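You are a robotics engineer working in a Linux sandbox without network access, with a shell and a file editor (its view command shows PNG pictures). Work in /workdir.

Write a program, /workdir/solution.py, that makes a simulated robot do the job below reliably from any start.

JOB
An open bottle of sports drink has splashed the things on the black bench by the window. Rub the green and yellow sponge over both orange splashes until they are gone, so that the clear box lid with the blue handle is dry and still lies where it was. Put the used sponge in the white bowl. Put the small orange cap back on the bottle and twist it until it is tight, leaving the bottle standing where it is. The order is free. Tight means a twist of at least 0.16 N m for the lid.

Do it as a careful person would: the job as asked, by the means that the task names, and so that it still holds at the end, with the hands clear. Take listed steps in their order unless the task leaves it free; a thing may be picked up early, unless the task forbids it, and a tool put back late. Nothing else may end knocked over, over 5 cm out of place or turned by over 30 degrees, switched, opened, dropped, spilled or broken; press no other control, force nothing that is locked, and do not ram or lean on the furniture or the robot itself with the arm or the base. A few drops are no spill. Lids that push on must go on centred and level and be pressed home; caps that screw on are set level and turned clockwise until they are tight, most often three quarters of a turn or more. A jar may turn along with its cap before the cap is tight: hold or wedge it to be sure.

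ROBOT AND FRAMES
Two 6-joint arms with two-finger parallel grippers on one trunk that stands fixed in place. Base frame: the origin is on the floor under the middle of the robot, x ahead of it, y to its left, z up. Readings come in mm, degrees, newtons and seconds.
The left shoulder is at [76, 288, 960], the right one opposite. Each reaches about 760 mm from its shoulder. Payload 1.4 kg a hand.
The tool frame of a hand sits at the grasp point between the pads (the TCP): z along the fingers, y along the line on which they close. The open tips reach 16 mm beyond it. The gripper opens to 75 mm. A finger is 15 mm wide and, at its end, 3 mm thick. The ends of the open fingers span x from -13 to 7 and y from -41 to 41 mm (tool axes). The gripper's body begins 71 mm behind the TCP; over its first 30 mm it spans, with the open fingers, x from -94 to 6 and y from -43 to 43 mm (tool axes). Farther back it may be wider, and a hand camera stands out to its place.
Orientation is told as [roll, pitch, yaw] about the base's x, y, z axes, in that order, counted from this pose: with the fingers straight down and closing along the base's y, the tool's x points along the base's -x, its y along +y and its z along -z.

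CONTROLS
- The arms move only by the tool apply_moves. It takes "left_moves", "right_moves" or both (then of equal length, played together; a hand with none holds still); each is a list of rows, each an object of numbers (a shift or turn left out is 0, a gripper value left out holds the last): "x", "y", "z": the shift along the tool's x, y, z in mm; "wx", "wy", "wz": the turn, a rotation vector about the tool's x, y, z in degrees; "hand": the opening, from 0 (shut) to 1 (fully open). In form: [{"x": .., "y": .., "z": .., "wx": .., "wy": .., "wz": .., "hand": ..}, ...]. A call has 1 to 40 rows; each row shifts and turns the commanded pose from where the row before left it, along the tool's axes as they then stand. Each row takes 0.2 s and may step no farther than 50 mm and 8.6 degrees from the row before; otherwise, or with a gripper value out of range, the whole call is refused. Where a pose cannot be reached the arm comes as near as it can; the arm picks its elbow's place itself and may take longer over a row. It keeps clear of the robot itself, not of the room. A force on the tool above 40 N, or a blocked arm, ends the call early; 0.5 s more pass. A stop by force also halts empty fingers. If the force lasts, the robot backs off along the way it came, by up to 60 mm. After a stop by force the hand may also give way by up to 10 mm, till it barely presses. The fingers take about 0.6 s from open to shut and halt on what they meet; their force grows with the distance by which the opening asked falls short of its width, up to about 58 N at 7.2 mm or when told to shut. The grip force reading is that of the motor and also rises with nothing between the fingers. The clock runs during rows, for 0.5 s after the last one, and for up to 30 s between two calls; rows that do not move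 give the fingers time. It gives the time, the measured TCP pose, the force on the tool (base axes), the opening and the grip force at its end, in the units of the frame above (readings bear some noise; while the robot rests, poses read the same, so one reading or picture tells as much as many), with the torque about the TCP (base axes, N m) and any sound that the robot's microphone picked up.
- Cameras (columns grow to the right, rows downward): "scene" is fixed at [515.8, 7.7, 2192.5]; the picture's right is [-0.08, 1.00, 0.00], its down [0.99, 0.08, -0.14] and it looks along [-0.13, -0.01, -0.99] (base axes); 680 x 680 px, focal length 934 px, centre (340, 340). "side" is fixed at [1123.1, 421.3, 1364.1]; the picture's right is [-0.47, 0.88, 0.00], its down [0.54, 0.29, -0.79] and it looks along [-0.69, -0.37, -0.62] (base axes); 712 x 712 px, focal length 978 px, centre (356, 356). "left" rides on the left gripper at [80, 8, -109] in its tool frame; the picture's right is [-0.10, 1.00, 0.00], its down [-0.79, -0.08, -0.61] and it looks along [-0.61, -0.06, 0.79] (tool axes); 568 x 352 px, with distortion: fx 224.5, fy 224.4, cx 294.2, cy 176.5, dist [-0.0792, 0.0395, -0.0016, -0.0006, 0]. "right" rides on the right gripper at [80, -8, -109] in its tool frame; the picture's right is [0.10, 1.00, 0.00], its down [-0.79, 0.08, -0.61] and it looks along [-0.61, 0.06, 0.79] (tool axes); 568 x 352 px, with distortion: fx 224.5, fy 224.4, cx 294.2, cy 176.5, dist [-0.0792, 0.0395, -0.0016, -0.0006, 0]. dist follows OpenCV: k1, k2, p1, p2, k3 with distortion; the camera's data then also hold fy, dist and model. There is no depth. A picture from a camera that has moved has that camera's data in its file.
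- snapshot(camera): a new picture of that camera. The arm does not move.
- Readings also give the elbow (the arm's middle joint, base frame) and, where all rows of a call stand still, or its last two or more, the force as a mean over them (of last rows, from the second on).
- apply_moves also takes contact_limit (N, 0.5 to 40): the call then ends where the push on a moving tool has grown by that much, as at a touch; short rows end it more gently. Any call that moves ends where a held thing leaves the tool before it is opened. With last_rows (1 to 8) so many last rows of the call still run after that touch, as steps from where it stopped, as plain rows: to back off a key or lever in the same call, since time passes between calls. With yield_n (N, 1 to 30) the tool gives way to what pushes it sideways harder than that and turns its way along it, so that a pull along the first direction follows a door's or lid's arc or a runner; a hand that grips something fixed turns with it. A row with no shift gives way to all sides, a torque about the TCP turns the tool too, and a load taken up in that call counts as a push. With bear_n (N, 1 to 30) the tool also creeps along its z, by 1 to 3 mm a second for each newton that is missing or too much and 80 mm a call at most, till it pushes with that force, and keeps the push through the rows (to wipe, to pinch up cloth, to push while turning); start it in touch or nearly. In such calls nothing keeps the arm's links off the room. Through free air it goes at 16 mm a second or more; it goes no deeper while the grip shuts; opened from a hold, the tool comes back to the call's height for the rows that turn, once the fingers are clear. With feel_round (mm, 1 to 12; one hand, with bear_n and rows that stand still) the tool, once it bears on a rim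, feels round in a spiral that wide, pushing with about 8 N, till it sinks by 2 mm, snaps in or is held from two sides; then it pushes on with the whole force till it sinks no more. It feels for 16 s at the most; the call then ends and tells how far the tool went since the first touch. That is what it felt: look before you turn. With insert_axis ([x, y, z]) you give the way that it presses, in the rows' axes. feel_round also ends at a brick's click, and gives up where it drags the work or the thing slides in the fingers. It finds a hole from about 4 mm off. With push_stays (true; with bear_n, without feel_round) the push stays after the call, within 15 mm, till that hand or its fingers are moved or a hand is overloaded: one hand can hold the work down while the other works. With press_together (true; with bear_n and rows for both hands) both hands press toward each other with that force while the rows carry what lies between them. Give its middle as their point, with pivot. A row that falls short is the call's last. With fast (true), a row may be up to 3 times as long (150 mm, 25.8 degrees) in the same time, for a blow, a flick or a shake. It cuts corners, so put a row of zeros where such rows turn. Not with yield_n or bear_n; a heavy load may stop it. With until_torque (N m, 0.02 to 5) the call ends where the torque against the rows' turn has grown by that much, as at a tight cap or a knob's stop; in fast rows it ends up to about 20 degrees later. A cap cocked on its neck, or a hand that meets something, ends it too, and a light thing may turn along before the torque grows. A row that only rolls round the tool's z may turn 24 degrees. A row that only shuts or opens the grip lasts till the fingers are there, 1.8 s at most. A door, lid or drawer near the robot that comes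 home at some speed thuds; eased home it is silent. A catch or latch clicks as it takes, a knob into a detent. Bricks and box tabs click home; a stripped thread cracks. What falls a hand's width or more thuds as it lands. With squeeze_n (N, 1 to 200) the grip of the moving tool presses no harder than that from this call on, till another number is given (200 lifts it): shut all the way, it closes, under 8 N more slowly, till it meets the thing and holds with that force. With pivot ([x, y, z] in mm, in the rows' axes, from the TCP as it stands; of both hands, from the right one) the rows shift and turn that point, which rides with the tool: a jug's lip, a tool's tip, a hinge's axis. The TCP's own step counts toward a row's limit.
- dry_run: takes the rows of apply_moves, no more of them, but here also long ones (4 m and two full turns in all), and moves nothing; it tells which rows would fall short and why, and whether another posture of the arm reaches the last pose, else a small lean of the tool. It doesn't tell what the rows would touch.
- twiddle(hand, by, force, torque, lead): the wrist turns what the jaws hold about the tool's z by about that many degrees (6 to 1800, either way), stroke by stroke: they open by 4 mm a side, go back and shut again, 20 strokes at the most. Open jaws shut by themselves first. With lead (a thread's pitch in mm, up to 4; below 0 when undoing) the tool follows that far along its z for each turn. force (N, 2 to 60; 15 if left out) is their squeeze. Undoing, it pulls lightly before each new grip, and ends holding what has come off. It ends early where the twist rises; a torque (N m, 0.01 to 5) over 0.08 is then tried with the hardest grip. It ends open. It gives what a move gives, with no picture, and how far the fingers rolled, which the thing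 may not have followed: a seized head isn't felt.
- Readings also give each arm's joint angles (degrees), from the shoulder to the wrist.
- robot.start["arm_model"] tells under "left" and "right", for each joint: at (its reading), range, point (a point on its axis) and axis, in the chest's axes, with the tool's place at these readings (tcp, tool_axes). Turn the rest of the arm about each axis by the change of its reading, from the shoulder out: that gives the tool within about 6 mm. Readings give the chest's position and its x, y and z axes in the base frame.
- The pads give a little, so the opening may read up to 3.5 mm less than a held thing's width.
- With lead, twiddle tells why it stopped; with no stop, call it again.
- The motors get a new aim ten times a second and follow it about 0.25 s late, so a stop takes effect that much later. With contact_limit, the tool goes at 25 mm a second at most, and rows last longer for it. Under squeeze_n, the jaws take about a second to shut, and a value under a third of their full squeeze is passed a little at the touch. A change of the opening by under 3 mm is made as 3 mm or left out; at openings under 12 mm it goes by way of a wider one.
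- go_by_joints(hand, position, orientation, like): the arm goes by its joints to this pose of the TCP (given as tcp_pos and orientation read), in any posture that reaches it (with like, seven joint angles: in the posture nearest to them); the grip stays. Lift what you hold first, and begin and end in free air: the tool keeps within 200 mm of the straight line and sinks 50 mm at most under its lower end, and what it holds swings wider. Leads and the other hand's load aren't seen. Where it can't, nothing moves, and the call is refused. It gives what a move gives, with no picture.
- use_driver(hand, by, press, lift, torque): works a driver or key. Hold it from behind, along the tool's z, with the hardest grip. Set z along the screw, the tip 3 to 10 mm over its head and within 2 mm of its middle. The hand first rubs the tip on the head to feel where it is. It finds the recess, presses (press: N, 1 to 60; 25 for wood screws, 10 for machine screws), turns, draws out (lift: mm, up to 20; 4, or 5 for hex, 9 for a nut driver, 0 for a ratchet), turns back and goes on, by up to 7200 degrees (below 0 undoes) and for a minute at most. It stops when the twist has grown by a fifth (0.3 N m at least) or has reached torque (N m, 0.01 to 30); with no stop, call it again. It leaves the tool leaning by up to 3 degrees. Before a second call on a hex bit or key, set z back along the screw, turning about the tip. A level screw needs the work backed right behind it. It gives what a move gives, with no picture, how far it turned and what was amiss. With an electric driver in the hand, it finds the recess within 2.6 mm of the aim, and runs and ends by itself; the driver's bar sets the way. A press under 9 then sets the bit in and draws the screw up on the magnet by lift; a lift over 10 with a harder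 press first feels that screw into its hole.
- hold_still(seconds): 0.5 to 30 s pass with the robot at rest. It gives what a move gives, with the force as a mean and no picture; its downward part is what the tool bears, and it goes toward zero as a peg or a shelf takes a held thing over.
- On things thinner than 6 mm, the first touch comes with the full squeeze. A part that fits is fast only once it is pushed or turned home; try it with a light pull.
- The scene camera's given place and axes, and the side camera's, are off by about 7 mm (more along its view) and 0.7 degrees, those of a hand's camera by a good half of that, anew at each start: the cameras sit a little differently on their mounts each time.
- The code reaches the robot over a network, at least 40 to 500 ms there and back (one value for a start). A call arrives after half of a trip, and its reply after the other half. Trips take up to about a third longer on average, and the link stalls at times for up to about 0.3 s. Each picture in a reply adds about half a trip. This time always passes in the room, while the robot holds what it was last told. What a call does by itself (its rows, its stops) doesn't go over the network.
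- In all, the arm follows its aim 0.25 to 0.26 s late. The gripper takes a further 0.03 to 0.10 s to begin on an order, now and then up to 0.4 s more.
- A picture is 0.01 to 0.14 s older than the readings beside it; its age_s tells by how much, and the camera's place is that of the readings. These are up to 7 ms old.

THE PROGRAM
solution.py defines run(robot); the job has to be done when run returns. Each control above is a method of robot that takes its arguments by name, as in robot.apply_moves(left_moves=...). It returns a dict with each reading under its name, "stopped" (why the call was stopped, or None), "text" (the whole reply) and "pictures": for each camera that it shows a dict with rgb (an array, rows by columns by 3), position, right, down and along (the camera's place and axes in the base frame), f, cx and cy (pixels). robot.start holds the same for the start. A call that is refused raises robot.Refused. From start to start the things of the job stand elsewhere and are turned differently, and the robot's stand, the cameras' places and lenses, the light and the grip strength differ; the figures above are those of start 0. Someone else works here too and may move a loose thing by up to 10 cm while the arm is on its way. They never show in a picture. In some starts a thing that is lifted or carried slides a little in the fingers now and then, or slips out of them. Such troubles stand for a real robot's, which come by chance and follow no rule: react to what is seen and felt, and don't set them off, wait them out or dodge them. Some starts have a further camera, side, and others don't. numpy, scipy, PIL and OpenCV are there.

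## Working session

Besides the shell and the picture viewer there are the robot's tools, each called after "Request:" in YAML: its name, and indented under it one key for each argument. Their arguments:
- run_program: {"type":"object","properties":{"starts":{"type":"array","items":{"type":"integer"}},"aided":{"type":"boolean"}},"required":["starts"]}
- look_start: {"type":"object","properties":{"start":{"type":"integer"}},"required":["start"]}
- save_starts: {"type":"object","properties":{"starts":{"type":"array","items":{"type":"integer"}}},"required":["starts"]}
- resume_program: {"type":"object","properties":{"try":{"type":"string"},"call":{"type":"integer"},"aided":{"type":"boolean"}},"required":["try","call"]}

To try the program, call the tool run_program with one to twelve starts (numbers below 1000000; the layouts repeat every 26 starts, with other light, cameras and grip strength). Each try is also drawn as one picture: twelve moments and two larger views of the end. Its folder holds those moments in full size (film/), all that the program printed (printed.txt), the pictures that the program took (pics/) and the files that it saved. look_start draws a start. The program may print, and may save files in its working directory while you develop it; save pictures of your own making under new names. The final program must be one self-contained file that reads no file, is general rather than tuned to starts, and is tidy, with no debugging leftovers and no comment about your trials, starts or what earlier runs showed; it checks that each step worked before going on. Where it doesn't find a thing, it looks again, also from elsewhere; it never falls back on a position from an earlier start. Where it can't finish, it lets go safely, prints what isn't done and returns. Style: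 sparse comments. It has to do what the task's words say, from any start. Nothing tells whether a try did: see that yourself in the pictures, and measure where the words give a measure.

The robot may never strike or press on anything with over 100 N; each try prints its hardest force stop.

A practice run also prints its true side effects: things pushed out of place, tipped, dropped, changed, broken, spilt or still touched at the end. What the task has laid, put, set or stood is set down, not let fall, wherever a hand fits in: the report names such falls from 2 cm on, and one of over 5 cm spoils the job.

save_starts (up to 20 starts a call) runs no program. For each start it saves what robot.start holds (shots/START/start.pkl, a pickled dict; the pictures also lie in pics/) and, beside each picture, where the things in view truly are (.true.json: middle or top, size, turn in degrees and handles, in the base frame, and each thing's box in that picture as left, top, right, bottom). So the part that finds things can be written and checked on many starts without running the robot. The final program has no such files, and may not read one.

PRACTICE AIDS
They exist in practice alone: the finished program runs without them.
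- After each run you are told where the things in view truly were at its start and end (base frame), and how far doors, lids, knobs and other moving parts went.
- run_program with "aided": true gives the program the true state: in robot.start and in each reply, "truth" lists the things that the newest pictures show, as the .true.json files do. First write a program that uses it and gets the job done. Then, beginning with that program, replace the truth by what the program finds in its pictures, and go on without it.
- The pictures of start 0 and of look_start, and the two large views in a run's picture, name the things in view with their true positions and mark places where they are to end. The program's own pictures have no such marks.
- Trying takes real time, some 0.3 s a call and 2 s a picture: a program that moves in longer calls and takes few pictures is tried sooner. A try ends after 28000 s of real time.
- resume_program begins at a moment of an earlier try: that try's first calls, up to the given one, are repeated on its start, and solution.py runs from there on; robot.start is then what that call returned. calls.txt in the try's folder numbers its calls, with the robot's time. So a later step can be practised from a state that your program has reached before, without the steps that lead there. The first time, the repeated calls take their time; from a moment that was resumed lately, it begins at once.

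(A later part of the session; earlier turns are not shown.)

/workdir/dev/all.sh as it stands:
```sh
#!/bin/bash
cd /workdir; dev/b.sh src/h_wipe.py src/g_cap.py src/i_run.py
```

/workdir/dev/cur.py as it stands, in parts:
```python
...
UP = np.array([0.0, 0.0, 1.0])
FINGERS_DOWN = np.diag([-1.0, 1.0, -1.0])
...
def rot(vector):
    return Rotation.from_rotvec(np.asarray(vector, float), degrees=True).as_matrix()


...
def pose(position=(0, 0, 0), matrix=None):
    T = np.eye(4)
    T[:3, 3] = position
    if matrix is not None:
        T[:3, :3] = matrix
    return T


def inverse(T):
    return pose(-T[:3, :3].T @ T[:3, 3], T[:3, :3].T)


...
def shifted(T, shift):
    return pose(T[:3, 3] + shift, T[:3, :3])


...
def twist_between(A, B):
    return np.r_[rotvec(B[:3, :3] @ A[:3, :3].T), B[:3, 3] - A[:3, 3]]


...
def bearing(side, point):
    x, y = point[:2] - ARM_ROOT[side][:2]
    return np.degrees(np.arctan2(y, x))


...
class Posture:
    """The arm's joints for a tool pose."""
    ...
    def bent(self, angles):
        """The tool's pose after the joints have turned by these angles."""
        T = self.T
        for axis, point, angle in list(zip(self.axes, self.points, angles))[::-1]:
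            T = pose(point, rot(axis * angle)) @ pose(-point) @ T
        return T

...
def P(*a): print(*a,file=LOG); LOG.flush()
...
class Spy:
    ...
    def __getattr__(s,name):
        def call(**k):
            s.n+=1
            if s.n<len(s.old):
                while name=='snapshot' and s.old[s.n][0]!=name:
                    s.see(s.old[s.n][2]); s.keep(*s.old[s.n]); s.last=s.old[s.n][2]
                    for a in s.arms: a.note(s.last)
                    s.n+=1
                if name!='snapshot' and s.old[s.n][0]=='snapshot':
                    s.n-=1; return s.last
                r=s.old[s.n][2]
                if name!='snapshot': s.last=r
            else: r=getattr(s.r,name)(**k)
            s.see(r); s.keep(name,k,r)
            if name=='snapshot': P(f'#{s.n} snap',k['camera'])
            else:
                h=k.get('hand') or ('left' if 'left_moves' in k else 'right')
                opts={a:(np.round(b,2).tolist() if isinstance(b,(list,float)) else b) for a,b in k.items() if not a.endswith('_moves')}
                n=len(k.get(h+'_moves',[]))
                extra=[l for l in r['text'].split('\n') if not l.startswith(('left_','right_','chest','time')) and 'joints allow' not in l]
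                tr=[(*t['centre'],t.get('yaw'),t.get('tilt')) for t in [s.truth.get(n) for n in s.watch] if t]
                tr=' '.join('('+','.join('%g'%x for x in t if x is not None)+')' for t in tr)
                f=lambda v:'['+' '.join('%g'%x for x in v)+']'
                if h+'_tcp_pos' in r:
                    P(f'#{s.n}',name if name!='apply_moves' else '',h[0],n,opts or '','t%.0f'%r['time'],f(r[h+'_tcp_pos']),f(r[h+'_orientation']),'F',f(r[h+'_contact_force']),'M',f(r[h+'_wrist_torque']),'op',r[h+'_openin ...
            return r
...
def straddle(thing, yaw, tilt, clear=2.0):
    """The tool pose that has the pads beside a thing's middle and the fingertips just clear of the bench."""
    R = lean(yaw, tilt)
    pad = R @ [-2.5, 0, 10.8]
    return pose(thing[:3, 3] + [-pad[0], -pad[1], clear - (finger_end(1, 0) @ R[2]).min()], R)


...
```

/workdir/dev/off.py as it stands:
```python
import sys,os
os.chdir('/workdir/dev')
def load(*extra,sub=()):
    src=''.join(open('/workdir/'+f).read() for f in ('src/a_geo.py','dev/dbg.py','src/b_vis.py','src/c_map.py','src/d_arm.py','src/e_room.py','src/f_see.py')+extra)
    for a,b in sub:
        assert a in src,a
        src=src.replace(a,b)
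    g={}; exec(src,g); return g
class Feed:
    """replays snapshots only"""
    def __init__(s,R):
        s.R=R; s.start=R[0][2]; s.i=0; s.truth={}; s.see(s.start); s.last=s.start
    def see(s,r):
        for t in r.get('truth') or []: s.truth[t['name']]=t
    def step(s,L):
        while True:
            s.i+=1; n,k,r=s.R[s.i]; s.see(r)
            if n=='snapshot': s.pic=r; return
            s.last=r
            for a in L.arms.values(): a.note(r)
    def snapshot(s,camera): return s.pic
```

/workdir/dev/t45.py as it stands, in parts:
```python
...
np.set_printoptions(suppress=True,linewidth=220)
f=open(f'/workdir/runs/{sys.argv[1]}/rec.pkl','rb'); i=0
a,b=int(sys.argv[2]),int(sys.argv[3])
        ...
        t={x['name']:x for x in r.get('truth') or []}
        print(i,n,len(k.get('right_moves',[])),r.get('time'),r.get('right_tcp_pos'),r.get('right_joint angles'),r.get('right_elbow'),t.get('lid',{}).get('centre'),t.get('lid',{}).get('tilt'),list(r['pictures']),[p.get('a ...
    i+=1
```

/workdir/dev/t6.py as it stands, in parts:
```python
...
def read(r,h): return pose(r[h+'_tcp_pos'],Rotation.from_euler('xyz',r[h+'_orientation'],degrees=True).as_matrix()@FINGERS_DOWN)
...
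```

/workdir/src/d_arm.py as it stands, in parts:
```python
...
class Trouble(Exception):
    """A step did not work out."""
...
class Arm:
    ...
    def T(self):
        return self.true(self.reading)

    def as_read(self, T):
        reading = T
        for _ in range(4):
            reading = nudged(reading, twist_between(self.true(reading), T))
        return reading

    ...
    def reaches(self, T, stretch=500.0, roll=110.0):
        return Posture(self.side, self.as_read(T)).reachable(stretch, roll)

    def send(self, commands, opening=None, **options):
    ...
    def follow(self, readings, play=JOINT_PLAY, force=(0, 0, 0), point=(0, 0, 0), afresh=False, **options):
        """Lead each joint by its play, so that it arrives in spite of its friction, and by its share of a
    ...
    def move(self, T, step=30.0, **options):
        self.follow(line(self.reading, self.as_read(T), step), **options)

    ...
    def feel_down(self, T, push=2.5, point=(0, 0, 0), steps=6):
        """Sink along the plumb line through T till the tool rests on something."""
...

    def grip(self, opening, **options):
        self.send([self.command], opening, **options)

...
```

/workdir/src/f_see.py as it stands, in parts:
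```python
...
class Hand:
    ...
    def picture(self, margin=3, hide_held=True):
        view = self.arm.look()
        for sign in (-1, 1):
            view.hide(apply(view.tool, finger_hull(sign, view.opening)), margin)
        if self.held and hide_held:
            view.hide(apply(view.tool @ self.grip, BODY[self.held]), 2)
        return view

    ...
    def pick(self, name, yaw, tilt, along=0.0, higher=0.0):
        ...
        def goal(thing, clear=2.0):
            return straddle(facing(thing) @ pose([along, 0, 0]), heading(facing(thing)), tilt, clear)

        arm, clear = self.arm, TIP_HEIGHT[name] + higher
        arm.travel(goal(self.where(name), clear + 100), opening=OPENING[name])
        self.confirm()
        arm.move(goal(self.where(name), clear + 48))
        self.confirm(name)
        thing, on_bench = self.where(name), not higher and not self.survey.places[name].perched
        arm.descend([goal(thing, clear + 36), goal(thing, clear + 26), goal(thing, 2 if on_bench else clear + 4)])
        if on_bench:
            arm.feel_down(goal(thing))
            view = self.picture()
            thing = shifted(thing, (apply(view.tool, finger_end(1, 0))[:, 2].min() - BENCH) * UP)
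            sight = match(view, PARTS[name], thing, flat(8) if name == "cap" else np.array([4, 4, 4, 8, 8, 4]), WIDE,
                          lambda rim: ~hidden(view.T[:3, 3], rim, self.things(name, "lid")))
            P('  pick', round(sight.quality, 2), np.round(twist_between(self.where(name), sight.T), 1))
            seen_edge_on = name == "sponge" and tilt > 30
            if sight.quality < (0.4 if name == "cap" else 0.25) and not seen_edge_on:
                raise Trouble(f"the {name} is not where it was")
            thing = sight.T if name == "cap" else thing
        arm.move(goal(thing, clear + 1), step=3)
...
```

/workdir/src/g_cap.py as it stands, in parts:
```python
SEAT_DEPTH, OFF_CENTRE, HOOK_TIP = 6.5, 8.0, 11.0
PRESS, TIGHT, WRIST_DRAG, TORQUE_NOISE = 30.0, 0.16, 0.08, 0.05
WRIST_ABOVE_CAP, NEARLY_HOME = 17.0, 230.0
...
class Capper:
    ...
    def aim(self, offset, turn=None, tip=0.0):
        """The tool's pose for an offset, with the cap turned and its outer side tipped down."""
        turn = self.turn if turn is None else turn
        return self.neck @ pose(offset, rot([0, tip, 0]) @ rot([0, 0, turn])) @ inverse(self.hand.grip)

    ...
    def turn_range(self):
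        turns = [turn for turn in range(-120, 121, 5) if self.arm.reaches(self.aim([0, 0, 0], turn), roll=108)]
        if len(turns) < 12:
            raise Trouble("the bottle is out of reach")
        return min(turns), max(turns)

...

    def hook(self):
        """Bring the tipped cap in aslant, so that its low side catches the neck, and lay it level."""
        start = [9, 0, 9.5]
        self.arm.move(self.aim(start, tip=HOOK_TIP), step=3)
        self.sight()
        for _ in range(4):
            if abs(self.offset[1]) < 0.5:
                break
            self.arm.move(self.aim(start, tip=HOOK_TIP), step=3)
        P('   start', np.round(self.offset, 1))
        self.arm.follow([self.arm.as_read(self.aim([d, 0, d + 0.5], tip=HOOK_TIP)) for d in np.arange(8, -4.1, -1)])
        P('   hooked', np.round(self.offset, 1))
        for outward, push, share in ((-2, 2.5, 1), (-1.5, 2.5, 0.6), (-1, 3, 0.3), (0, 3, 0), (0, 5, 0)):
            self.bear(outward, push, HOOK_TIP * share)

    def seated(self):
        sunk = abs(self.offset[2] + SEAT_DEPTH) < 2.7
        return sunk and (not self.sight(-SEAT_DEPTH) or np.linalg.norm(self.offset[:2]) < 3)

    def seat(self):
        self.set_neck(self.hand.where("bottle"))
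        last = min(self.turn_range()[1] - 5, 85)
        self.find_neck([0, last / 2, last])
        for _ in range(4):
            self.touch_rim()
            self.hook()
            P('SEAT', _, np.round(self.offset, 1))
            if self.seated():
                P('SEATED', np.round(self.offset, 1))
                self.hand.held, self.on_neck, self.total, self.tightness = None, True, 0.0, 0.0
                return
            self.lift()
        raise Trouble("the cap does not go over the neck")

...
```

```bash
cd /workdir; cat dev/t43.py; python dev/t43.py 048 049 2>&1 | tail -60; grep -h "TROUBLE" runs/04[5-9]_*/log.txt | sort | uniq -c
```

```text
import glob,re,sys,numpy as np
for d in sorted(sum([glob.glob(f'/workdir/runs/{r}_*') for r in sys.argv[1:]],[])):
    L=open(d+'/log.txt').read().split('\n'); out=[]; on=False; cur=[]
    for i,l in enumerate(L):
        if l.startswith('grasp'): on=True; cur=[' '.join(l.split()[1:5])[:24]]
        if on and l.startswith('   feel'):
            v=re.findall(r'\[([-\d. e]+)\]',L[i-1]); cur.append(re.sub(' +',' ',l[8:])+'F%.0f'%np.linalg.norm([float(x) for x in v[2].split()]))
        if on and (l.startswith('  grip') or l.startswith('TROUBLE')): on=False; print(d.split('/')[-1].ljust(16),*cur,'STOP' if l.startswith('T') else '')
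048_start2141    left [348. 45. 0. [-2.2 1.1 -2.4]F5 [ 1.4 -2.6 -2.5]F6 
048_start2141    left [350. 45. 0. [ 0.5 -1.9 -2.3]F5 [ 1.3 -1.2 -2.8]F7 
048_start2141    28.688087778742474 -40 0 [-1.8 -1.7 -5.3]F6 [-1.5 -1.3 -9. ]F7 [-1. -1.3 -9.4]F8 
048_start2163    left [297. 30. 0. [-5.2 3.4 -4.8]F9 [-5.1 2.3 -5. ]F14 
048_start2163    33.24138485864644 70 40 [-3.5 -0.8 -3.1]F6 [-3. -0.2 -3.3]F12 
048_start2163    45.72171290912939 30 20 [-4.4 -1.8 -3.7]F3 [-4. -0.3 -3.7]F4 
048_start2218    left [36. 25. 0. [-2.9 2.4 -3. ]F2 [-3.3 1.4 -3.3]F10 
048_start2218    50.01275930454622 90 20 [-3.2 -1.8 -3.9]F10 [-2.8 -0.7 -3.6]F10 
048_start2300    left [270. 40. -12. [-3.3 2.2 -4. ]F2 [-4.7 0.4 -4.1]F11 
048_start2300    54.6 -20 15 [-1.8 0.7 -5.7]F4 [-1.7 -0.4 -6.1]F9 
048_start304     left [287. 45. -12. [-2. 1.3 -4.1]F8 [-2.2 1. -4.2]F12 
048_start304     32.32077678284857 -40 20 [-4.1 -0.2 -5.1]F3 [-4.8 0. -7.1]F9 [-4.2 -0.9 -7.3]F11 
048_start306     left [346. 45. -12. [-2.9 1.7 -3.1]F7 [-2.2 1.2 -3.2]F13 
048_start306     34.09506081687223 10 30 [-8.3 -1.3 -4.9]F4 [-4.2 -1.8 -5.8]F8 [-4.5 -0.6 -6. ]F12 
048_start306     54.4 30 15 [-3.7 0.5 -3.5]F4 [-3.5 -0.6 -3.8]F8 
048_start3152    left [ 8. 45. [-6.8 2.5 -3.6]F6 STOP
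048_start3152    left [ 6. 45. [-4.9 2. -4.2]F1 [-2.9 1.4 -4.6]F9 
048_start3152    34.9759924425792 50 20 [-2.2 0.9 -5.1]F1 [-2.1 -0.3 -5.8]F7 [-1.5 -0.2 -5.7]F5 
048_start3378    left [352. 20. 0. [-3.9 1.4 -2.1]F2 [-3.4 2. -2.4]F11 
048_start3378    54.6 -20 15 [-4.5 -1.5 -3.9]F1 [-4.8 -0.9 -4.2]F10 
048_start686305  left [ 7. 45. [-3.1 0.3 -2. ]F8 [-1.4 0.6 -2.5]F11 
048_start686305  34.42128978788389 -30 0 [-6. -1.9 -7.3]F5 [-5.9 -0.2 -7.6]F9 
049_start1329    left [46. 30. 0. [-3.6 2.2 -2.9]F2 [-2.7 3.8 -3. ]F11 
049_start1329    42.3 10 40 [-6.7 -1.1 -4.9]F3 [-5.4 -1.8 -5.7]F17 [-4.3 -0.8 -6. ]F19 
049_start1329    54.0 50 15 [-2.6 0.5 -3.5]F6 [-1.9 -0.3 -3.3]F9 
049_start2083    left [46. 35. 0. [-2.5 2.3 -3.1]F8 [-2.9 1. -2.6]F10 
049_start2083    44.8 10 35 [-8.3 0.2 -7. ]F5 [-6.4 -1.2 -7.5]F13 [-6.2 0.3 -8. ]F11 
049_start2083    53.6 70 15 [-2.2 -0. -3.3]F5 [-1.9 0.2 -3.7]F9 
049_start2126    left [347. 45. -12. [-2.3 0.8 -3.8]F4 [-1.2 1.4 -4. ]F15 
049_start2126    32.70069601044296 10 30 [-10.2 -3. -6. ]F2 [-7.9 -1.6 -7.1]F13 [-7. -2.1 -7.3]F13 
049_start2126    54.4 30 15 [-4.1 -0.6 -3.7]F3 [-4.2 -0.7 -4. ]F7 
049_start2163    left [297. 30. 0. [-5.2 3.4 -4.8]F8 [-5.4 1.8 -4.6]F14 
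049_start2163    33.3039653135968 70 40 [-6. -1.3 -3.4]F12 [-5.4 -0.2 -3.1]F14 
049_start2163    44.85113471005504 30 20 [-4.2 0.1 -3.7]F4 [-4. -1.1 -4.2]F10 [-3.9 -0.8 -4.2]F11 
049_start306     left [346. 45. -12. [-3.5 1.4 -3.3]F6 [-2.8 1.2 -3.5]F15 
049_start306     35.42770585563599 10 30 [-9.7 -2.9 -4.6]F5 [-8.9 -1.8 -5.3]F13 [-8.6 -2.4 -5.7]F13 
049_start306     54.4 30 15 [-10. -3.3 -2.3]F2 [-8.6 -3.2 -3.7]F8 [-8.5 -2.3 -3.7]F9 
049_start4163    left [47. 30. 0. [-2.2 1.6 -4.3]F6 [-1.6 3. -4.2]F9 
049_start4163    44.8 10 35 [-6.4 -1.7 -7.9]F12 STOP
049_start4163    44.8 10 35 [-8.8 -1.3 -6.5]F4 [-3.3 -1.3 -7.5]F7 [-2.3 -0.4 -8.1]F10 [-2.3 -0.4 -8.1]F11 
049_start4163    53.6 70 15 [-2. -0.3 -4.2]F5 [-1.9 -0.5 -4.4]F9 
049_start4180    left [347. 45. -12. [-1.8 1.2 -3.3]F6 [-1.5 0.3 -3.6]F9 
049_start4180    36.329488865643675 10 30 [-5.4 -0.5 -5.6]F4 [-2.6 -1.3 -6.2]F11 [-2.7 -0.1 -6.5]F8 
049_start4180    54.4 30 15 [-2.4 0.2 -2.8]F3 [-2.1 -0.8 -3.3]F8 
049_start4191    left [297. 30. 0. [-7.8 3.4 -5.1]F5 [-4.7 1.8 -5.6]F10 
049_start4191    31.39078629659391 70 40 [-4. -1.5 -4. ]F3 [-1.8 -1.5 -4.5]F11 [-0.4 0.3 -4.7]F10 
049_start4191    48.92843320413088 60 20 [-5.8 -1.5 -3.5]F5 [-6.6 -1.6 -5. ]F8 [-6. -1.6 -5.3]F18 
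049_start4221    left [ 7. 45. [ 1.2 -0.1 -3.1]F6 [ 1.1 -0.3 -3.3]F6 
049_start4221    32.17494361688247 -30 0 [-2.2 -1.3 -3.2]F2 [-5.3 -1.4 -6.7]F8 [-4.8 -1.4 -7.2]F3 
049_start4244    left [ 8. 45. [-0.6 1.2 -3.9]F11 [ 1.9 -1.1 -4.2]F7 
049_start4244    38.84637820217022 70 40 [-5.5 -1.4 -3.5]F6 [-5.1 -1.3 -3.7]F12 
049_start4244    55.0 0 15 [-5.4 -2. -2.2]F4 [-4.8 -2.5 -2.2]F8 
049_start4267    left [46. 35. 0. [-3.5 0.6 -3. ]F9 [-2.3 1.7 -2.8]F8 
049_start4267    42.3 10 40 [-8.7 -0.7 -4.9]F8 STOP
049_start4267    44.8 10 35 [-6.4 -1.7 -3. ]F8 [-6.8 -2.5 -6.9]F18 [-4. -1.7 -7. ]F8 
049_start4267    53.8 60 15 [-8.4 -2.1 -3. ]F3 [-8.2 -1.3 -2.9]F11 
049_start4267    45.88350529830678 30 15 [-3.2 0. -2.8]F3 [-3.2 -0.1 -2.9]F9 
049_start4284    left [347. 45. -12. [-5.4 3.4 -2.9]F4 [-4. 1.9 -3.6]F16 [-3.1 0.7 -3.6]F15 
049_start4284    35.61614028674412 10 30 [-8.2 -0.6 -4.7]F4 [-8. -1.1 -5.2]F11 [-5.6 -0.9 -5.3]F7 
049_start4284    54.4 30 15 [-3.7 -1.4 -3.1]F3 [-3.9 -1. -3.2]F7 
      1 TROUBLE Trouble('stopped in row 3 (left hand): the force on the tool passed its limit at 40 N (the readings are from after the stop); the commanded pose is now the measured one')
      2 TROUBLE Trouble('stopped in row 3 (right hand): the force on the tool passed its limit at 40 N (the readings are from after the stop); the commanded pose is now the measured one')
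      1 TROUBLE Trouble('the cap does not go over the neck')
      1 TROUBLE Trouble('the hand is not where it was sent')
```

```bash
cd /workdir; for d in 049_start4163 049_start4267 048_start3152; do echo == $d; grep -n "TROUBLE.*force" -B14 -A2 runs/$d/log.txt | cut -c1-250 | grep -v "pred\|cand"; done
```

```text
== 049_start4163
369-#122  r 6  t195 [571.7 -207 488.5] [-0.1 -30.6 12.1] F [-3.2 0.5 4.6] M [-0.03 0 -0.04] op 55.0 0.0  (580,-200,447,90,0) (503,-317,546,-159,0) 
370-   descend [-3.  -0.3 -0.9]
371-#123  r 6  t196 [567.8 -206.2 476.9] [0 -30.2 12.1] F [-2.5 -0.9 4.7] M [-0.02 0.02 0.01] op 55.0 0.1  (580,-200,447,90,0) (503,-317,546,-159,0) 
372-   descend [ 0.8  1.1 -1.5]
373-#124  r 9  t199 [569 -207.4 449.8] [0 -30.1 12] F [-8.5 -1.1 9.1] M [0.02 -0.07 -0.03] op 55.0 0.0  (580,-200,447,90,0) (503,-317,546,-159,0) 
374-   descend [ 0.5 -0.3  0.6]
375-#125  r 3  t200 [562.2 -208.7 443.2] [0 -28.6 12.1] F [-7.6 -0.5 9.4] M [-0.04 -0.13 0.03] op 55.0 0.1  (580,-200,447,90,0) (503,-317,546,-159,0) 
376-   feel [-6.4 -1.7 -7.9]
377-#126  r 3  t201 [566.3 -207.8 443.6] [0.3 -28.5 12.1] F [7.1 1.1 -3.3] M [0.03 0.03 -0.05] op 55.0 0.0 STOP stopped in row 3 (right hand): the force on the tool passed its limit at 40 N (the readings are from after the stop); the commanded pose i
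378-#127 go_by_joints r 0 {'hand': 'right', 'position': [566.3, -207.8, 443.6], 'orientation': [0.3, -28.5, 12.1], 'like': [10.1, 113.1, 0.0, 36.4, 2.0, 88.7, -1.8]} t202 [566.4 -207.5 442.7] [0.3 -28.8 12.1] F [-2 0.1 2] M [0 -0.12 0.02] op 55.0 0.1
379:TROUBLE Trouble('stopped in row 3 (right hand): the force on the tool passed its limit at 40 N (the readings are from after the stop); the commanded pose is now the measured one')
380-#128 hold_still r 0 {'seconds': 0.5} t203 [566.5 -207.5 442.8] [0.3 -28.8 12.1] F [0.3 -0.1 -0.7] M [0 0 0] op 55.0 0.0  (580,-200,447,90,0) (503,-317,546,-159,0) ['stops so far: 1, the hardest at 40 N']
381-#129 go_by_joints r 0 {'hand': 'right', 'position': [566.5, -207.5, 442.8], 'orientation': [0.3, -28.8, 12.1], 'like': [10.1, 113.2, 0.0, 36.6, 1.4, 88.7, -1.8]} t204 [566.6 -207.3 442.5] [0.3 -28.7 12.1] F [-1.2 0 1.1] M [0.04 -0.05 -0.03] op 55
== 049_start4267
366-#124  r 6  t246 [571 -205.9 483.2] [-0.2 -35.1 12.7] F [-3.2 -1.2 4] M [-0.03 0.01 -0.01] op 54.6 0.1  (580,-200,447,90,0) (503,-317,546,-159,0) 
367-   descend [-0.7 -0.3 -0.1]
368-#125  r 6  t248 [570.4 -204.6 472.7] [-0.2 -35 12.5] F [-7.3 -1.4 8.4] M [0 -0.06 0.05] op 54.6 0.1  (580,-200,447,90,0) (503,-317,546,-159,0) 
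369-   descend [-0.2  1.2  0.2]
370-#126  r 9  t251 [571.3 -206.1 448.6] [-0.3 -35.3 12.6] F [-3.7 -1.3 4.7] M [0 -0.04 0.02] op 54.6 0.1  (580,-200,447,90,0) (503,-317,546,-159,0) 
371-   descend [-2.  -0.5 -0.5]
372-#127  r 3  t252 [560.9 -206.6 442.5] [-0.1 -33.4 12.6] F [-4.4 -2 6.1] M [0.03 -0.04 0.04] op 54.6 0.0  (580,-200,447,90,0) (503,-317,546,-159,0) 
373-   feel [-8.7 -0.7 -4.9]
374-#128  r 3  t254 [565.2 -207.1 442.9] [0 -33.8 12.5] F [1.8 -0.2 -1.1] M [0.02 -0.01 0.01] op 54.6 0.1 STOP stopped in row 3 (right hand): the force on the tool passed its limit at 40 N (the readings are from after the stop); the commanded pose is
375-#129 go_by_joints r 0 {'hand': 'right', 'position': [565.2, -207.1, 442.9], 'orientation': [0.0, -33.8, 12.5], 'like': [10.2, 109.7, 0.0, 48.1, -11.5, 88.7, -1.9]} t255 [565.4 -206.9 442.8] [0 -33.8 12.5] F [-0.3 -0.1 0.1] M [0.02 -0.05 0.02] op 
376:TROUBLE Trouble('stopped in row 3 (right hand): the force on the tool passed its limit at 40 N (the readings are from after the stop); the commanded pose is now the measured one')
377-#130 hold_still r 0 {'seconds': 0.5} t256 [565.4 -206.9 442.8] [0 -33.8 12.5] F [-0.4 0.5 0.2] M [-0.01 -0.03 -0.02] op 54.6 0.1  (580,-200,447,90,0) (503,-317,546,-159,0) ['stops so far: 1, the hardest at 40 N']
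378-#131 go_by_joints r 0 {'hand': 'right', 'position': [565.4, -206.9, 442.8], 'orientation': [0.0, -33.8, 12.5], 'like': [10.2, 109.8, 0.0, 47.9, -11.4, 88.7, -1.9]} t257 [565.4 -206.9 442.8] [0 -33.8 12.5] F [-0.4 -0.3 0.1] M [0 -0.03 0.04] op 54.
== 048_start3152
103-#26  l 6  t46 [537.7 98.7 503.6] [0.3 -45.5 8.3] F [-3.1 2.8 3.6] M [0.02 -0.05 0] op 75.0 0.0  (553,101,456) (513,-65,463,-170,0) 
104-   descend [-0.4  0.2 -0.5]
105-#27  l 6  t48 [538.5 98.4 493.9] [0.3 -45.7 8.2] F [-1.2 0.4 0.6] M [-0.04 -0.05 -0.02] op 75.0 0.1  (553,101,456) (513,-65,463,-170,0) 
106-   descend [-1.1 -0.2 -0.1]
107-#28  l 10  t51 [538 99.1 461.5] [0.4 -45.6 8.2] F [-3 1 3.6] M [-0.02 -0.05 0.02] op 75.0 0.0  (553,101,456) (513,-65,463,-170,0) 
108-   descend [-1.6  0.4 -1.4]
109-#29  l 3  t52 [531 101.3 455.5] [1.1 -44.5 7.4] F [-1.6 1.9 5.1] M [0.07 0.04 0.02] op 75.0 0.1  (553,101,456) (513,-65,463,-170,0) 
110-   feel [-6.8  2.5 -3.6]
111-#30  l 3  t54 [534.7 98.9 456.9] [1 -45 7.4] F [2.4 -1.7 -4.4] M [0.02 0.03 -0.06] op 75.0 0.0 STOP stopped in row 3 (left hand): the force on the tool passed its limit at 40 N (the readings are from after the stop); the commanded pose is now the
112-#31 go_by_joints l 0 {'hand': 'left', 'position': [534.7, 98.9, 456.9], 'orientation': [1.0, -45.0, 7.4], 'like': [28.9, 107.2, 0.0, 56.4, -21.9, 115.7, 27.7]} t54 [534.3 99.3 456.6] [1.1 -44.9 7.4] F [0.5 0.3 -0.2] M [-0.03 0 0.01] op 75.0 0.1  
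113:TROUBLE Trouble('stopped in row 3 (left hand): the force on the tool passed its limit at 40 N (the readings are from after the stop); the commanded pose is now the measured one')
114-#32 hold_still r 0 {'seconds': 0.5} t56 [329.7 -329.5 850.2] [0 0.1 -0.2] F [0.9 -0.8 -0.5] M [0.01 0 -0.04] op 75.0 0.1  (553,101,456) (513,-65,463,-170,0) ['stops so far: 1, the hardest at 40 N']
115-#33 go_by_joints l 0 {'hand': 'left', 'position': [534.3, 99.3, 456.6], 'orientation': [1.1, -44.9, 7.4], 'like': [28.9, 107.3, 0.0, 56.3, -21.8, 115.7, 27.7]} t57 [534.3 99.3 456.6] [1.1 -44.9 7.4] F [0.9 -0.5 -0.6] M [-0.02 0.01 0] op 75.0 0.0 
```

```bash
cd /workdir; python - <<'E'
import re
p='src/g_cap.py'; s=open(p).read()
s=s.replace('''SEAT_DEPTH, OFF_CENTRE, HOOK_TIP = 6.5, 8.0, 11.0
''','''SEAT_DEPTH, OFF_CENTRE = 6.5, 8.0
HOOK_START, HOOK_TIP, STEADY_STRETCH = (9, 0, 9.5), 11.0, 480.0
''')
s=s.replace('''        start = [9, 0, 9.5]
        self.arm.move(self.aim(start, tip=HOOK_TIP), step=3)
''','''        self.arm.move(self.aim(HOOK_START, tip=HOOK_TIP), step=3)
''')
s=s.replace("self.arm.move(self.aim(start, tip=HOOK_TIP), step=3)","self.arm.move(self.aim(HOOK_START, tip=HOOK_TIP), step=3)")
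s=s.replace('''        last = min(self.turn_range()[1] - 5, 85)
        self.find_neck''','''        last = next((turn for turn in range(min(self.turn_range()[1] - 5, 85), 0, -5)
                     if self.arm.reaches(self.aim(HOOK_START, turn, HOOK_TIP), STEADY_STRETCH)), 0)
        P('LAST', last)
        self.find_neck''')
open(p,'w').write(s)
p='src/d_arm.py'; s=open(p).read()
s=s.replace('''    def grip(self, opening, **options):''','''    def lean_down(self):
        """Push down ever harder till the tool sinks no more. It is left to stray, so a stretched arm cannot jam."""
        start = self.T  #DEV
        self.follow([self.as_read(shifted(self.T, -UP))] * 3, force=-2.5 * UP)
        P('   feel', np.round((self.T - start)[:3, 3], 1))
        for _ in range(4):
            before = self.T[2, 3]
            self.send([Posture(self.side, self.command).bent(0.5 * self.bend)] * 3)
            self.bend = 1.5 * self.bend
            P('   feel', np.round((self.T - start)[:3, 3], 1))
            if before - self.T[2, 3] < 0.5:
                return
        raise Trouble("the hand met nothing where it should have")

    def grip(self, opening, **options):''')
open(p,'w').write(s)
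p='src/f_see.py'; s=open(p).read()
s=s.replace('''            arm.feel_down(goal(thing))
            view = self.picture()
''','''            arm.lean_down()
            view = self.picture()
            arm.move(shifted(arm.T, 3 * UP))
''')
open(p,'w').write(s)
E
dev/all.sh; cd dev; python - <<'E'
from off import *
globals().update({k:v for k,v in load().items() if not k.startswith('__')})
for b in [(503,-317),(490,-317)]:
  for tilt in (0,15,20):
    grip=inverse(straddle(np.eye(4),0,tilt))
    top=np.array([*b,653.]); neck=pose(top,rot([0,0,bearing('right',top)]))
    print(b,tilt,[(t,round(Posture('right',neck@pose(HOOK_START,rot([0,11,0])@rot([0,0,t]))@inverse(grip)).stretch)) for t in range(85,30,-5)])
E
grep -n "start\b" ../src/g_cap.py
```

```text
1611 solution.py
135:        P('   start', np.round(self.offset, 1))
180:        start, end = self.total + self.turned_to, max(self.turn_range()[0] + 15, -75)
190:            self.total = start - self.turned_toTraceback (most recent call last):
  File "<stdin>", line 7, in <module>
NameError: name 'HOOK_START' is not defined
```

```bash
cd /workdir/dev; cat off.py; python - <<'E'
from off import *
globals().update({k:v for k,v in load().items() if not k.startswith('__')})
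for b in [(503,-317),(490,-317)]:
  for tilt in (0,15,20):
    grip=inverse(straddle(np.eye(4),0,tilt))
    top=np.array([*b,653.]); neck=pose(top,rot([0,0,bearing('right',top)]))
    print(b,tilt,[(t,round(Posture('right',neck@pose((9,0,9.5),rot([0,11,0])@rot([0,0,t]))@inverse(grip)).stretch)) for t in range(85,30,-5)])
E
grep -n "PASS\|relay\|^grasp" ../runs/049_start4267/log.txt ../runs/049_start2126/log.txt; grep "SEATED" -B3 ../runs/049_start2126/log.txt | cut -c1-200
```

```text
import sys,os
os.chdir('/workdir/dev')
def load(*extra,sub=()):
    src=''.join(open('/workdir/'+f).read() for f in ('src/a_geo.py','dev/dbg.py','src/b_vis.py','src/c_map.py','src/d_arm.py','src/e_room.py','src/f_see.py')+extra)
    for a,b in sub:
        assert a in src,a
        src=src.replace(a,b)
    g={}; exec(src,g); return g
class Feed:
    """replays snapshots only"""
    def __init__(s,R):
        s.R=R; s.start=R[0][2]; s.i=0; s.truth={}; s.see(s.start); s.last=s.start
    def see(s,r):
        for t in r.get('truth') or []: s.truth[t['name']]=t
    def step(s,L):
        while True:
            s.i+=1; n,k,r=s.R[s.i]; s.see(r)
            if n=='snapshot': s.pic=r; return
            s.last=r
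            for a in L.arms.values(): a.note(r)
    def snapshot(s,camera): return s.pic
(503, -317) 0 [(85, 489), (80, 492), (75, 496), (70, 499), (65, 502), (60, 505), (55, 508), (50, 511), (45, 514), (40, 516), (35, 518)]
(503, -317) 15 [(85, 482), (80, 480), (75, 478), (70, 476), (65, 474), (60, 472), (55, 470), (50, 468), (45, 467), (40, 465), (35, 464)]
(503, -317) 20 [(85, 482), (80, 477), (75, 473), (70, 469), (65, 465), (60, 461), (55, 458), (50, 454), (45, 451), (40, 448), (35, 446)]
(490, -317) 0 [(85, 476), (80, 480), (75, 483), (70, 486), (65, 490), (60, 493), (55, 495), (50, 498), (45, 501), (40, 503), (35, 505)]
(490, -317) 15 [(85, 469), (80, 467), (75, 465), (70, 463), (65, 461), (60, 459), (55, 457), (50, 455), (45, 454), (40, 452), (35, 451)]
(490, -317) 20 [(85, 469), (80, 464), (75, 460), (70, 456), (65, 452), (60, 449), (55, 445), (50, 441), (45, 438), (40, 435), (35, 433)]
../runs/049_start4267/log.txt:87:grasp left [46. 35.  0.  0.] 22 8
../runs/049_start4267/log.txt:345:grasp 42.3 10 40
../runs/049_start4267/log.txt:395:grasp 44.8 10 35
../runs/049_start4267/log.txt:438:relay 53.8 [ 434.64455759 -228.72245632]
../runs/049_start4267/log.txt:474:grasp 53.8 60 15
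../runs/049_start4267/log.txt:699:grasp 45.88350529830678 30 15
../runs/049_start2126/log.txt:83:grasp left [347.  45. -12.   0.] 14 11
../runs/049_start2126/log.txt:353:grasp 32.70069601044296 10 30
../runs/049_start2126/log.txt:396:relay 54.4 [ 402.50573337 -196.86127799]
../runs/049_start2126/log.txt:430:grasp 54.4 30 15
SEAT 0 [-5.  -1.2 -6.4]
#189 snap right
   sight 0.88 1.2 16 [ 0.   0.2 -0.1] [-4.7 -0.8]
SEATED [-0.3 -0.5 -6.5]
```

```bash
cd /workdir/dev; cat > t47.py <<'E'
from off import *
import pickle
globals().update({k:v for k,v in load().items() if not k.startswith('__')})
def rd(r,side='right'):
    return pose(r[side+'_tcp_pos'],Rotation.from_euler('xyz',r[side+'_orientation'],degrees=True).as_matrix()@FINGERS_DOWN)
def cam(p):
    u,_,vt=np.linalg.svd(np.array([p['right'],p['down'],p['along']],float).T); return pose(p['position'],u@vt)
f=open(f'/workdir/runs/{sys.argv[1]}/rec.pkl','rb'); R=[]
while True:
    try: R.append(pickle.load(f))
    except EOFError: break
M=inverse(rd(R[0][2]))@cam(R[0][2]['pictures']['right'])
for i,(n,k,r) in enumerate(R):
    if 'right_tcp_pos' in r: last=rd(r); tl=r['time']
    if n=='snapshot' and k['camera']=='right' and int(sys.argv[2])<=i<=int(sys.argv[3]):
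        print(i,tl,np.round(twist_between(last,cam(r['pictures']['right'])@inverse(M)),1), r['text'][:150].replace('\n',' | '))
print(R[199][1]); print(R[199][2]['text'])
E
python t47.py 049_start4267 180 260
```

```text
183 362.4 [-0.1  0.1  0.   1.  -0.  -0.6] taken
188 375.1 [-0.   0.  -0.  -0.1  0.5 -0.3] taken
190 379.2 [-0.   0.1 -0.   0.7 -0.4 -0.2] taken
192 383.2 [-0.1  0.1  0.1  1.4  0.  -0.4] taken
194 386.4 [-0.1  0.1 -0.1  1.4 -0.5 -0.4] taken
200 397.5 [-0.1  0.1 -0.   1.3  0.2 -1.1] taken
210 415.9 [-0.1  0.  -0.   1.2  0.4 -0.4] taken
216 427.1 [-0.   0.6 -0.  -1.6  0.6 -1.8] taken
226 445.7 [-0.1  0.1  0.   1.2  0.5 -0.6] taken
232 456.9 [-0.1 -0.5  0.   4.4 -0.1  0.9] taken
243 476.7 [-0.1  0.  -0.1  1.4 -0.  -0.6] taken
249 487.8 [-0.   0.6 -0.  -1.3  0.3 -2. ] taken
{'right_moves': [{'x': 2.881974398818109, 'y': 3.159998373303381, 'z': 8.179550754563707, 'wx': -3.096318334700395, 'wy': 0.11819651326130468, 'wz': 0.9569976368404269}, {'x': -0.4521732511461778, 'y': -0.9683881491218358, 'z': -1.3461559703368948, 'wx': -2.0539979261903287, 'wy': 0.09013569723861149, 'wz': 1.1069656825954912}, {'x': -1.0524110422107782, 'y': -1.250267748286774, 'z': -1.2190605278519797, 'wx': -2.0746221486257164, 'wy': 0.11407918757279877, 'wz': 0.5333863971399646}, {'x': -0.4820691952562939, 'y': -1.1764705101487607, 'z': -1.4351229448765253, 'wx': -2.0542416462296322, 'wy': 0.10003692117711091, 'wz': 0.655550258313449}, {'x': -0.7379089884720855, 'y': -0.6556377299216365, 'z': -0.7524449627023841, 'wx': -1.2480176631418445, 'wy': 0.07578430168162771, 'wz': 0.30928203336197446}, {'x': -0.14837639456982998, 'y': -0.32559283404566486, 'z': -0.44864565779130317, 'wx': -0.6164027275671053, 'wy': 0.03028395826336899, 'wz': 0.18187933640995105}, {'x': -0.04960694565087209, 'y':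 -0.10571072623940836, 'z': -0.15052021809822236, 'wx': -0.20547542775161928, 'wy': 0.010095038519278208, 'wz': 0.06062876229559219}]}
time: 397.5
left_tcp_pos: [334.5, 328.0, 853.1]
left_orientation: [-1.1, -0.9, -4.2]
left_contact_force: [-0.2, -0.3, 0.1]
left_wrist_torque: [-0.01, 0.02, 0.01]
left_opening: 74.6
left_grasp_force: 0.1
left_joint angles: [-5.1, 16.3, 0.0, 115.7, 47.4, 88.8, -9.3]
left_elbow: [154.1, 308.1, 1212.9]
right_tcp_pos: [518.3, -320.4, 685.5]
right_orientation: [16.3, -15.2, 79.9]
right_contact_force: [4.9, -0.5, 0.6]
right_wrist_torque: [0.01, 0.07, 0.01]
right_opening: 30.6
right_grasp_force: 32.2
right_joint angles: [-3.2, 82.9, 0.0, 37.0, 75.1, 73.5, -87.4]
right_elbow: [342.1, -316.0, 993.0]
right joints allow a turn about the tool's z of: [10.0, -30.0]
chest position: [-0.1, -0.0, 960.1]
chest axes: [[1.0, 0.0, 0.0], [0.0, 1.0, 0.0], [0.0, 0.0, 1.0]]
stops so far: 1, the hardest at 40 N
```

```bash
cd /workdir; python - <<'E'
p='src/g_cap.py'; s=open(p).read()
s=s.replace('''        last = next((turn for turn in range(min(self.turn_range()[1] - 5, 85), 0, -5)
                     if self.arm.reaches(self.aim(HOOK_START, turn, HOOK_TIP), STEADY_STRETCH)), 0)
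        P('LAST', last)
''','''        last, tip = self.way_to_hook()
        P('LAST', last, tip)
''')
s=s.replace('''    def hook(self):
''','''    def way_to_hook(self):
        """The cap's turn and tip; both are less at a far bottle, as a nearly straight arm strays."""
        def stretch(way):
            return max(STEADY_STRETCH, Posture("right", self.arm.as_read(self.aim(HOOK_START, *way))).stretch)

        turn = min(self.turn_range()[1] - 5, 85)
        return min([(turn - 8 * less, HOOK_TIP - less) for less in range(4)], key=stretch)

    def hook(self, tip):
''')
a=s.index('    def hook(self, tip)'); b=s.index('    def seated')
s=s[:a]+s[a:b].replace('tip=HOOK_TIP','tip=tip').replace('HOOK_TIP * share','tip * share')+s[b:]
s=s.replace('self.hook()','self.hook(tip)')
open(p,'w').write(s)
E
diff old/src_v5/g_cap.py src/g_cap.py; dev/all.sh; python -c "import ast;ast.parse(open('/workdir/solution.py').read())"; python -c "
for s in (1329,2083,4163,4267,4319,4345,3152,2126,4191,4221,4284,304): print(s,s%26)"
```

```text
1c1,2
< SEAT_DEPTH, OFF_CENTRE, HOOK_TIP = 6.5, 8.0, 11.0
---
> SEAT_DEPTH, OFF_CENTRE = 6.5, 8.0
> HOOK_START, HOOK_TIP, STEADY_STRETCH = (9, 0, 9.5), 11.0, 480.0
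126c127,135
<     def hook(self):
---
>     def way_to_hook(self):
>         """The cap's turn and tip; both are less at a far bottle, as a nearly straight arm strays."""
>         def stretch(way):
>             return max(STEADY_STRETCH, Posture("right", self.arm.as_read(self.aim(HOOK_START, *way))).stretch)
> 
>         turn = min(self.turn_range()[1] - 5, 85)
>         return min([(turn - 8 * less, HOOK_TIP - less) for less in range(4)], key=stretch)
> 
>     def hook(self, tip):
128,129c137
<         start = [9, 0, 9.5]
<         self.arm.move(self.aim(start, tip=HOOK_TIP), step=3)
---
>         self.arm.move(self.aim(HOOK_START, tip=tip), step=3)
134c142
<             self.arm.move(self.aim(start, tip=HOOK_TIP), step=3)
---
>             self.arm.move(self.aim(HOOK_START, tip=tip), step=3)
136c144
<         self.arm.follow([self.arm.as_read(self.aim([d, 0, d + 0.5], tip=HOOK_TIP)) for d in np.arange(8, -4.1, -1)])
---
>         self.arm.follow([self.arm.as_read(self.aim([d, 0, d + 0.5], tip=tip)) for d in np.arange(8, -4.1, -1)])
139c147
<             self.bear(outward, push, HOOK_TIP * share)
---
>             self.bear(outward, push, tip * share)
147c155,156
<         last = min(self.turn_range()[1] - 5, 85)
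---
>         last, tip = self.way_to_hook()
>         P('LAST', last, tip)
151c160
<             self.hook()
---
>             self.hook(tip)
1618 solution.py
1329 3
2083 3
4163 3
4267 3
4319 3
4345 3
3152 6
2126 20
4191 5
4221 9
4284 20
304 18
```

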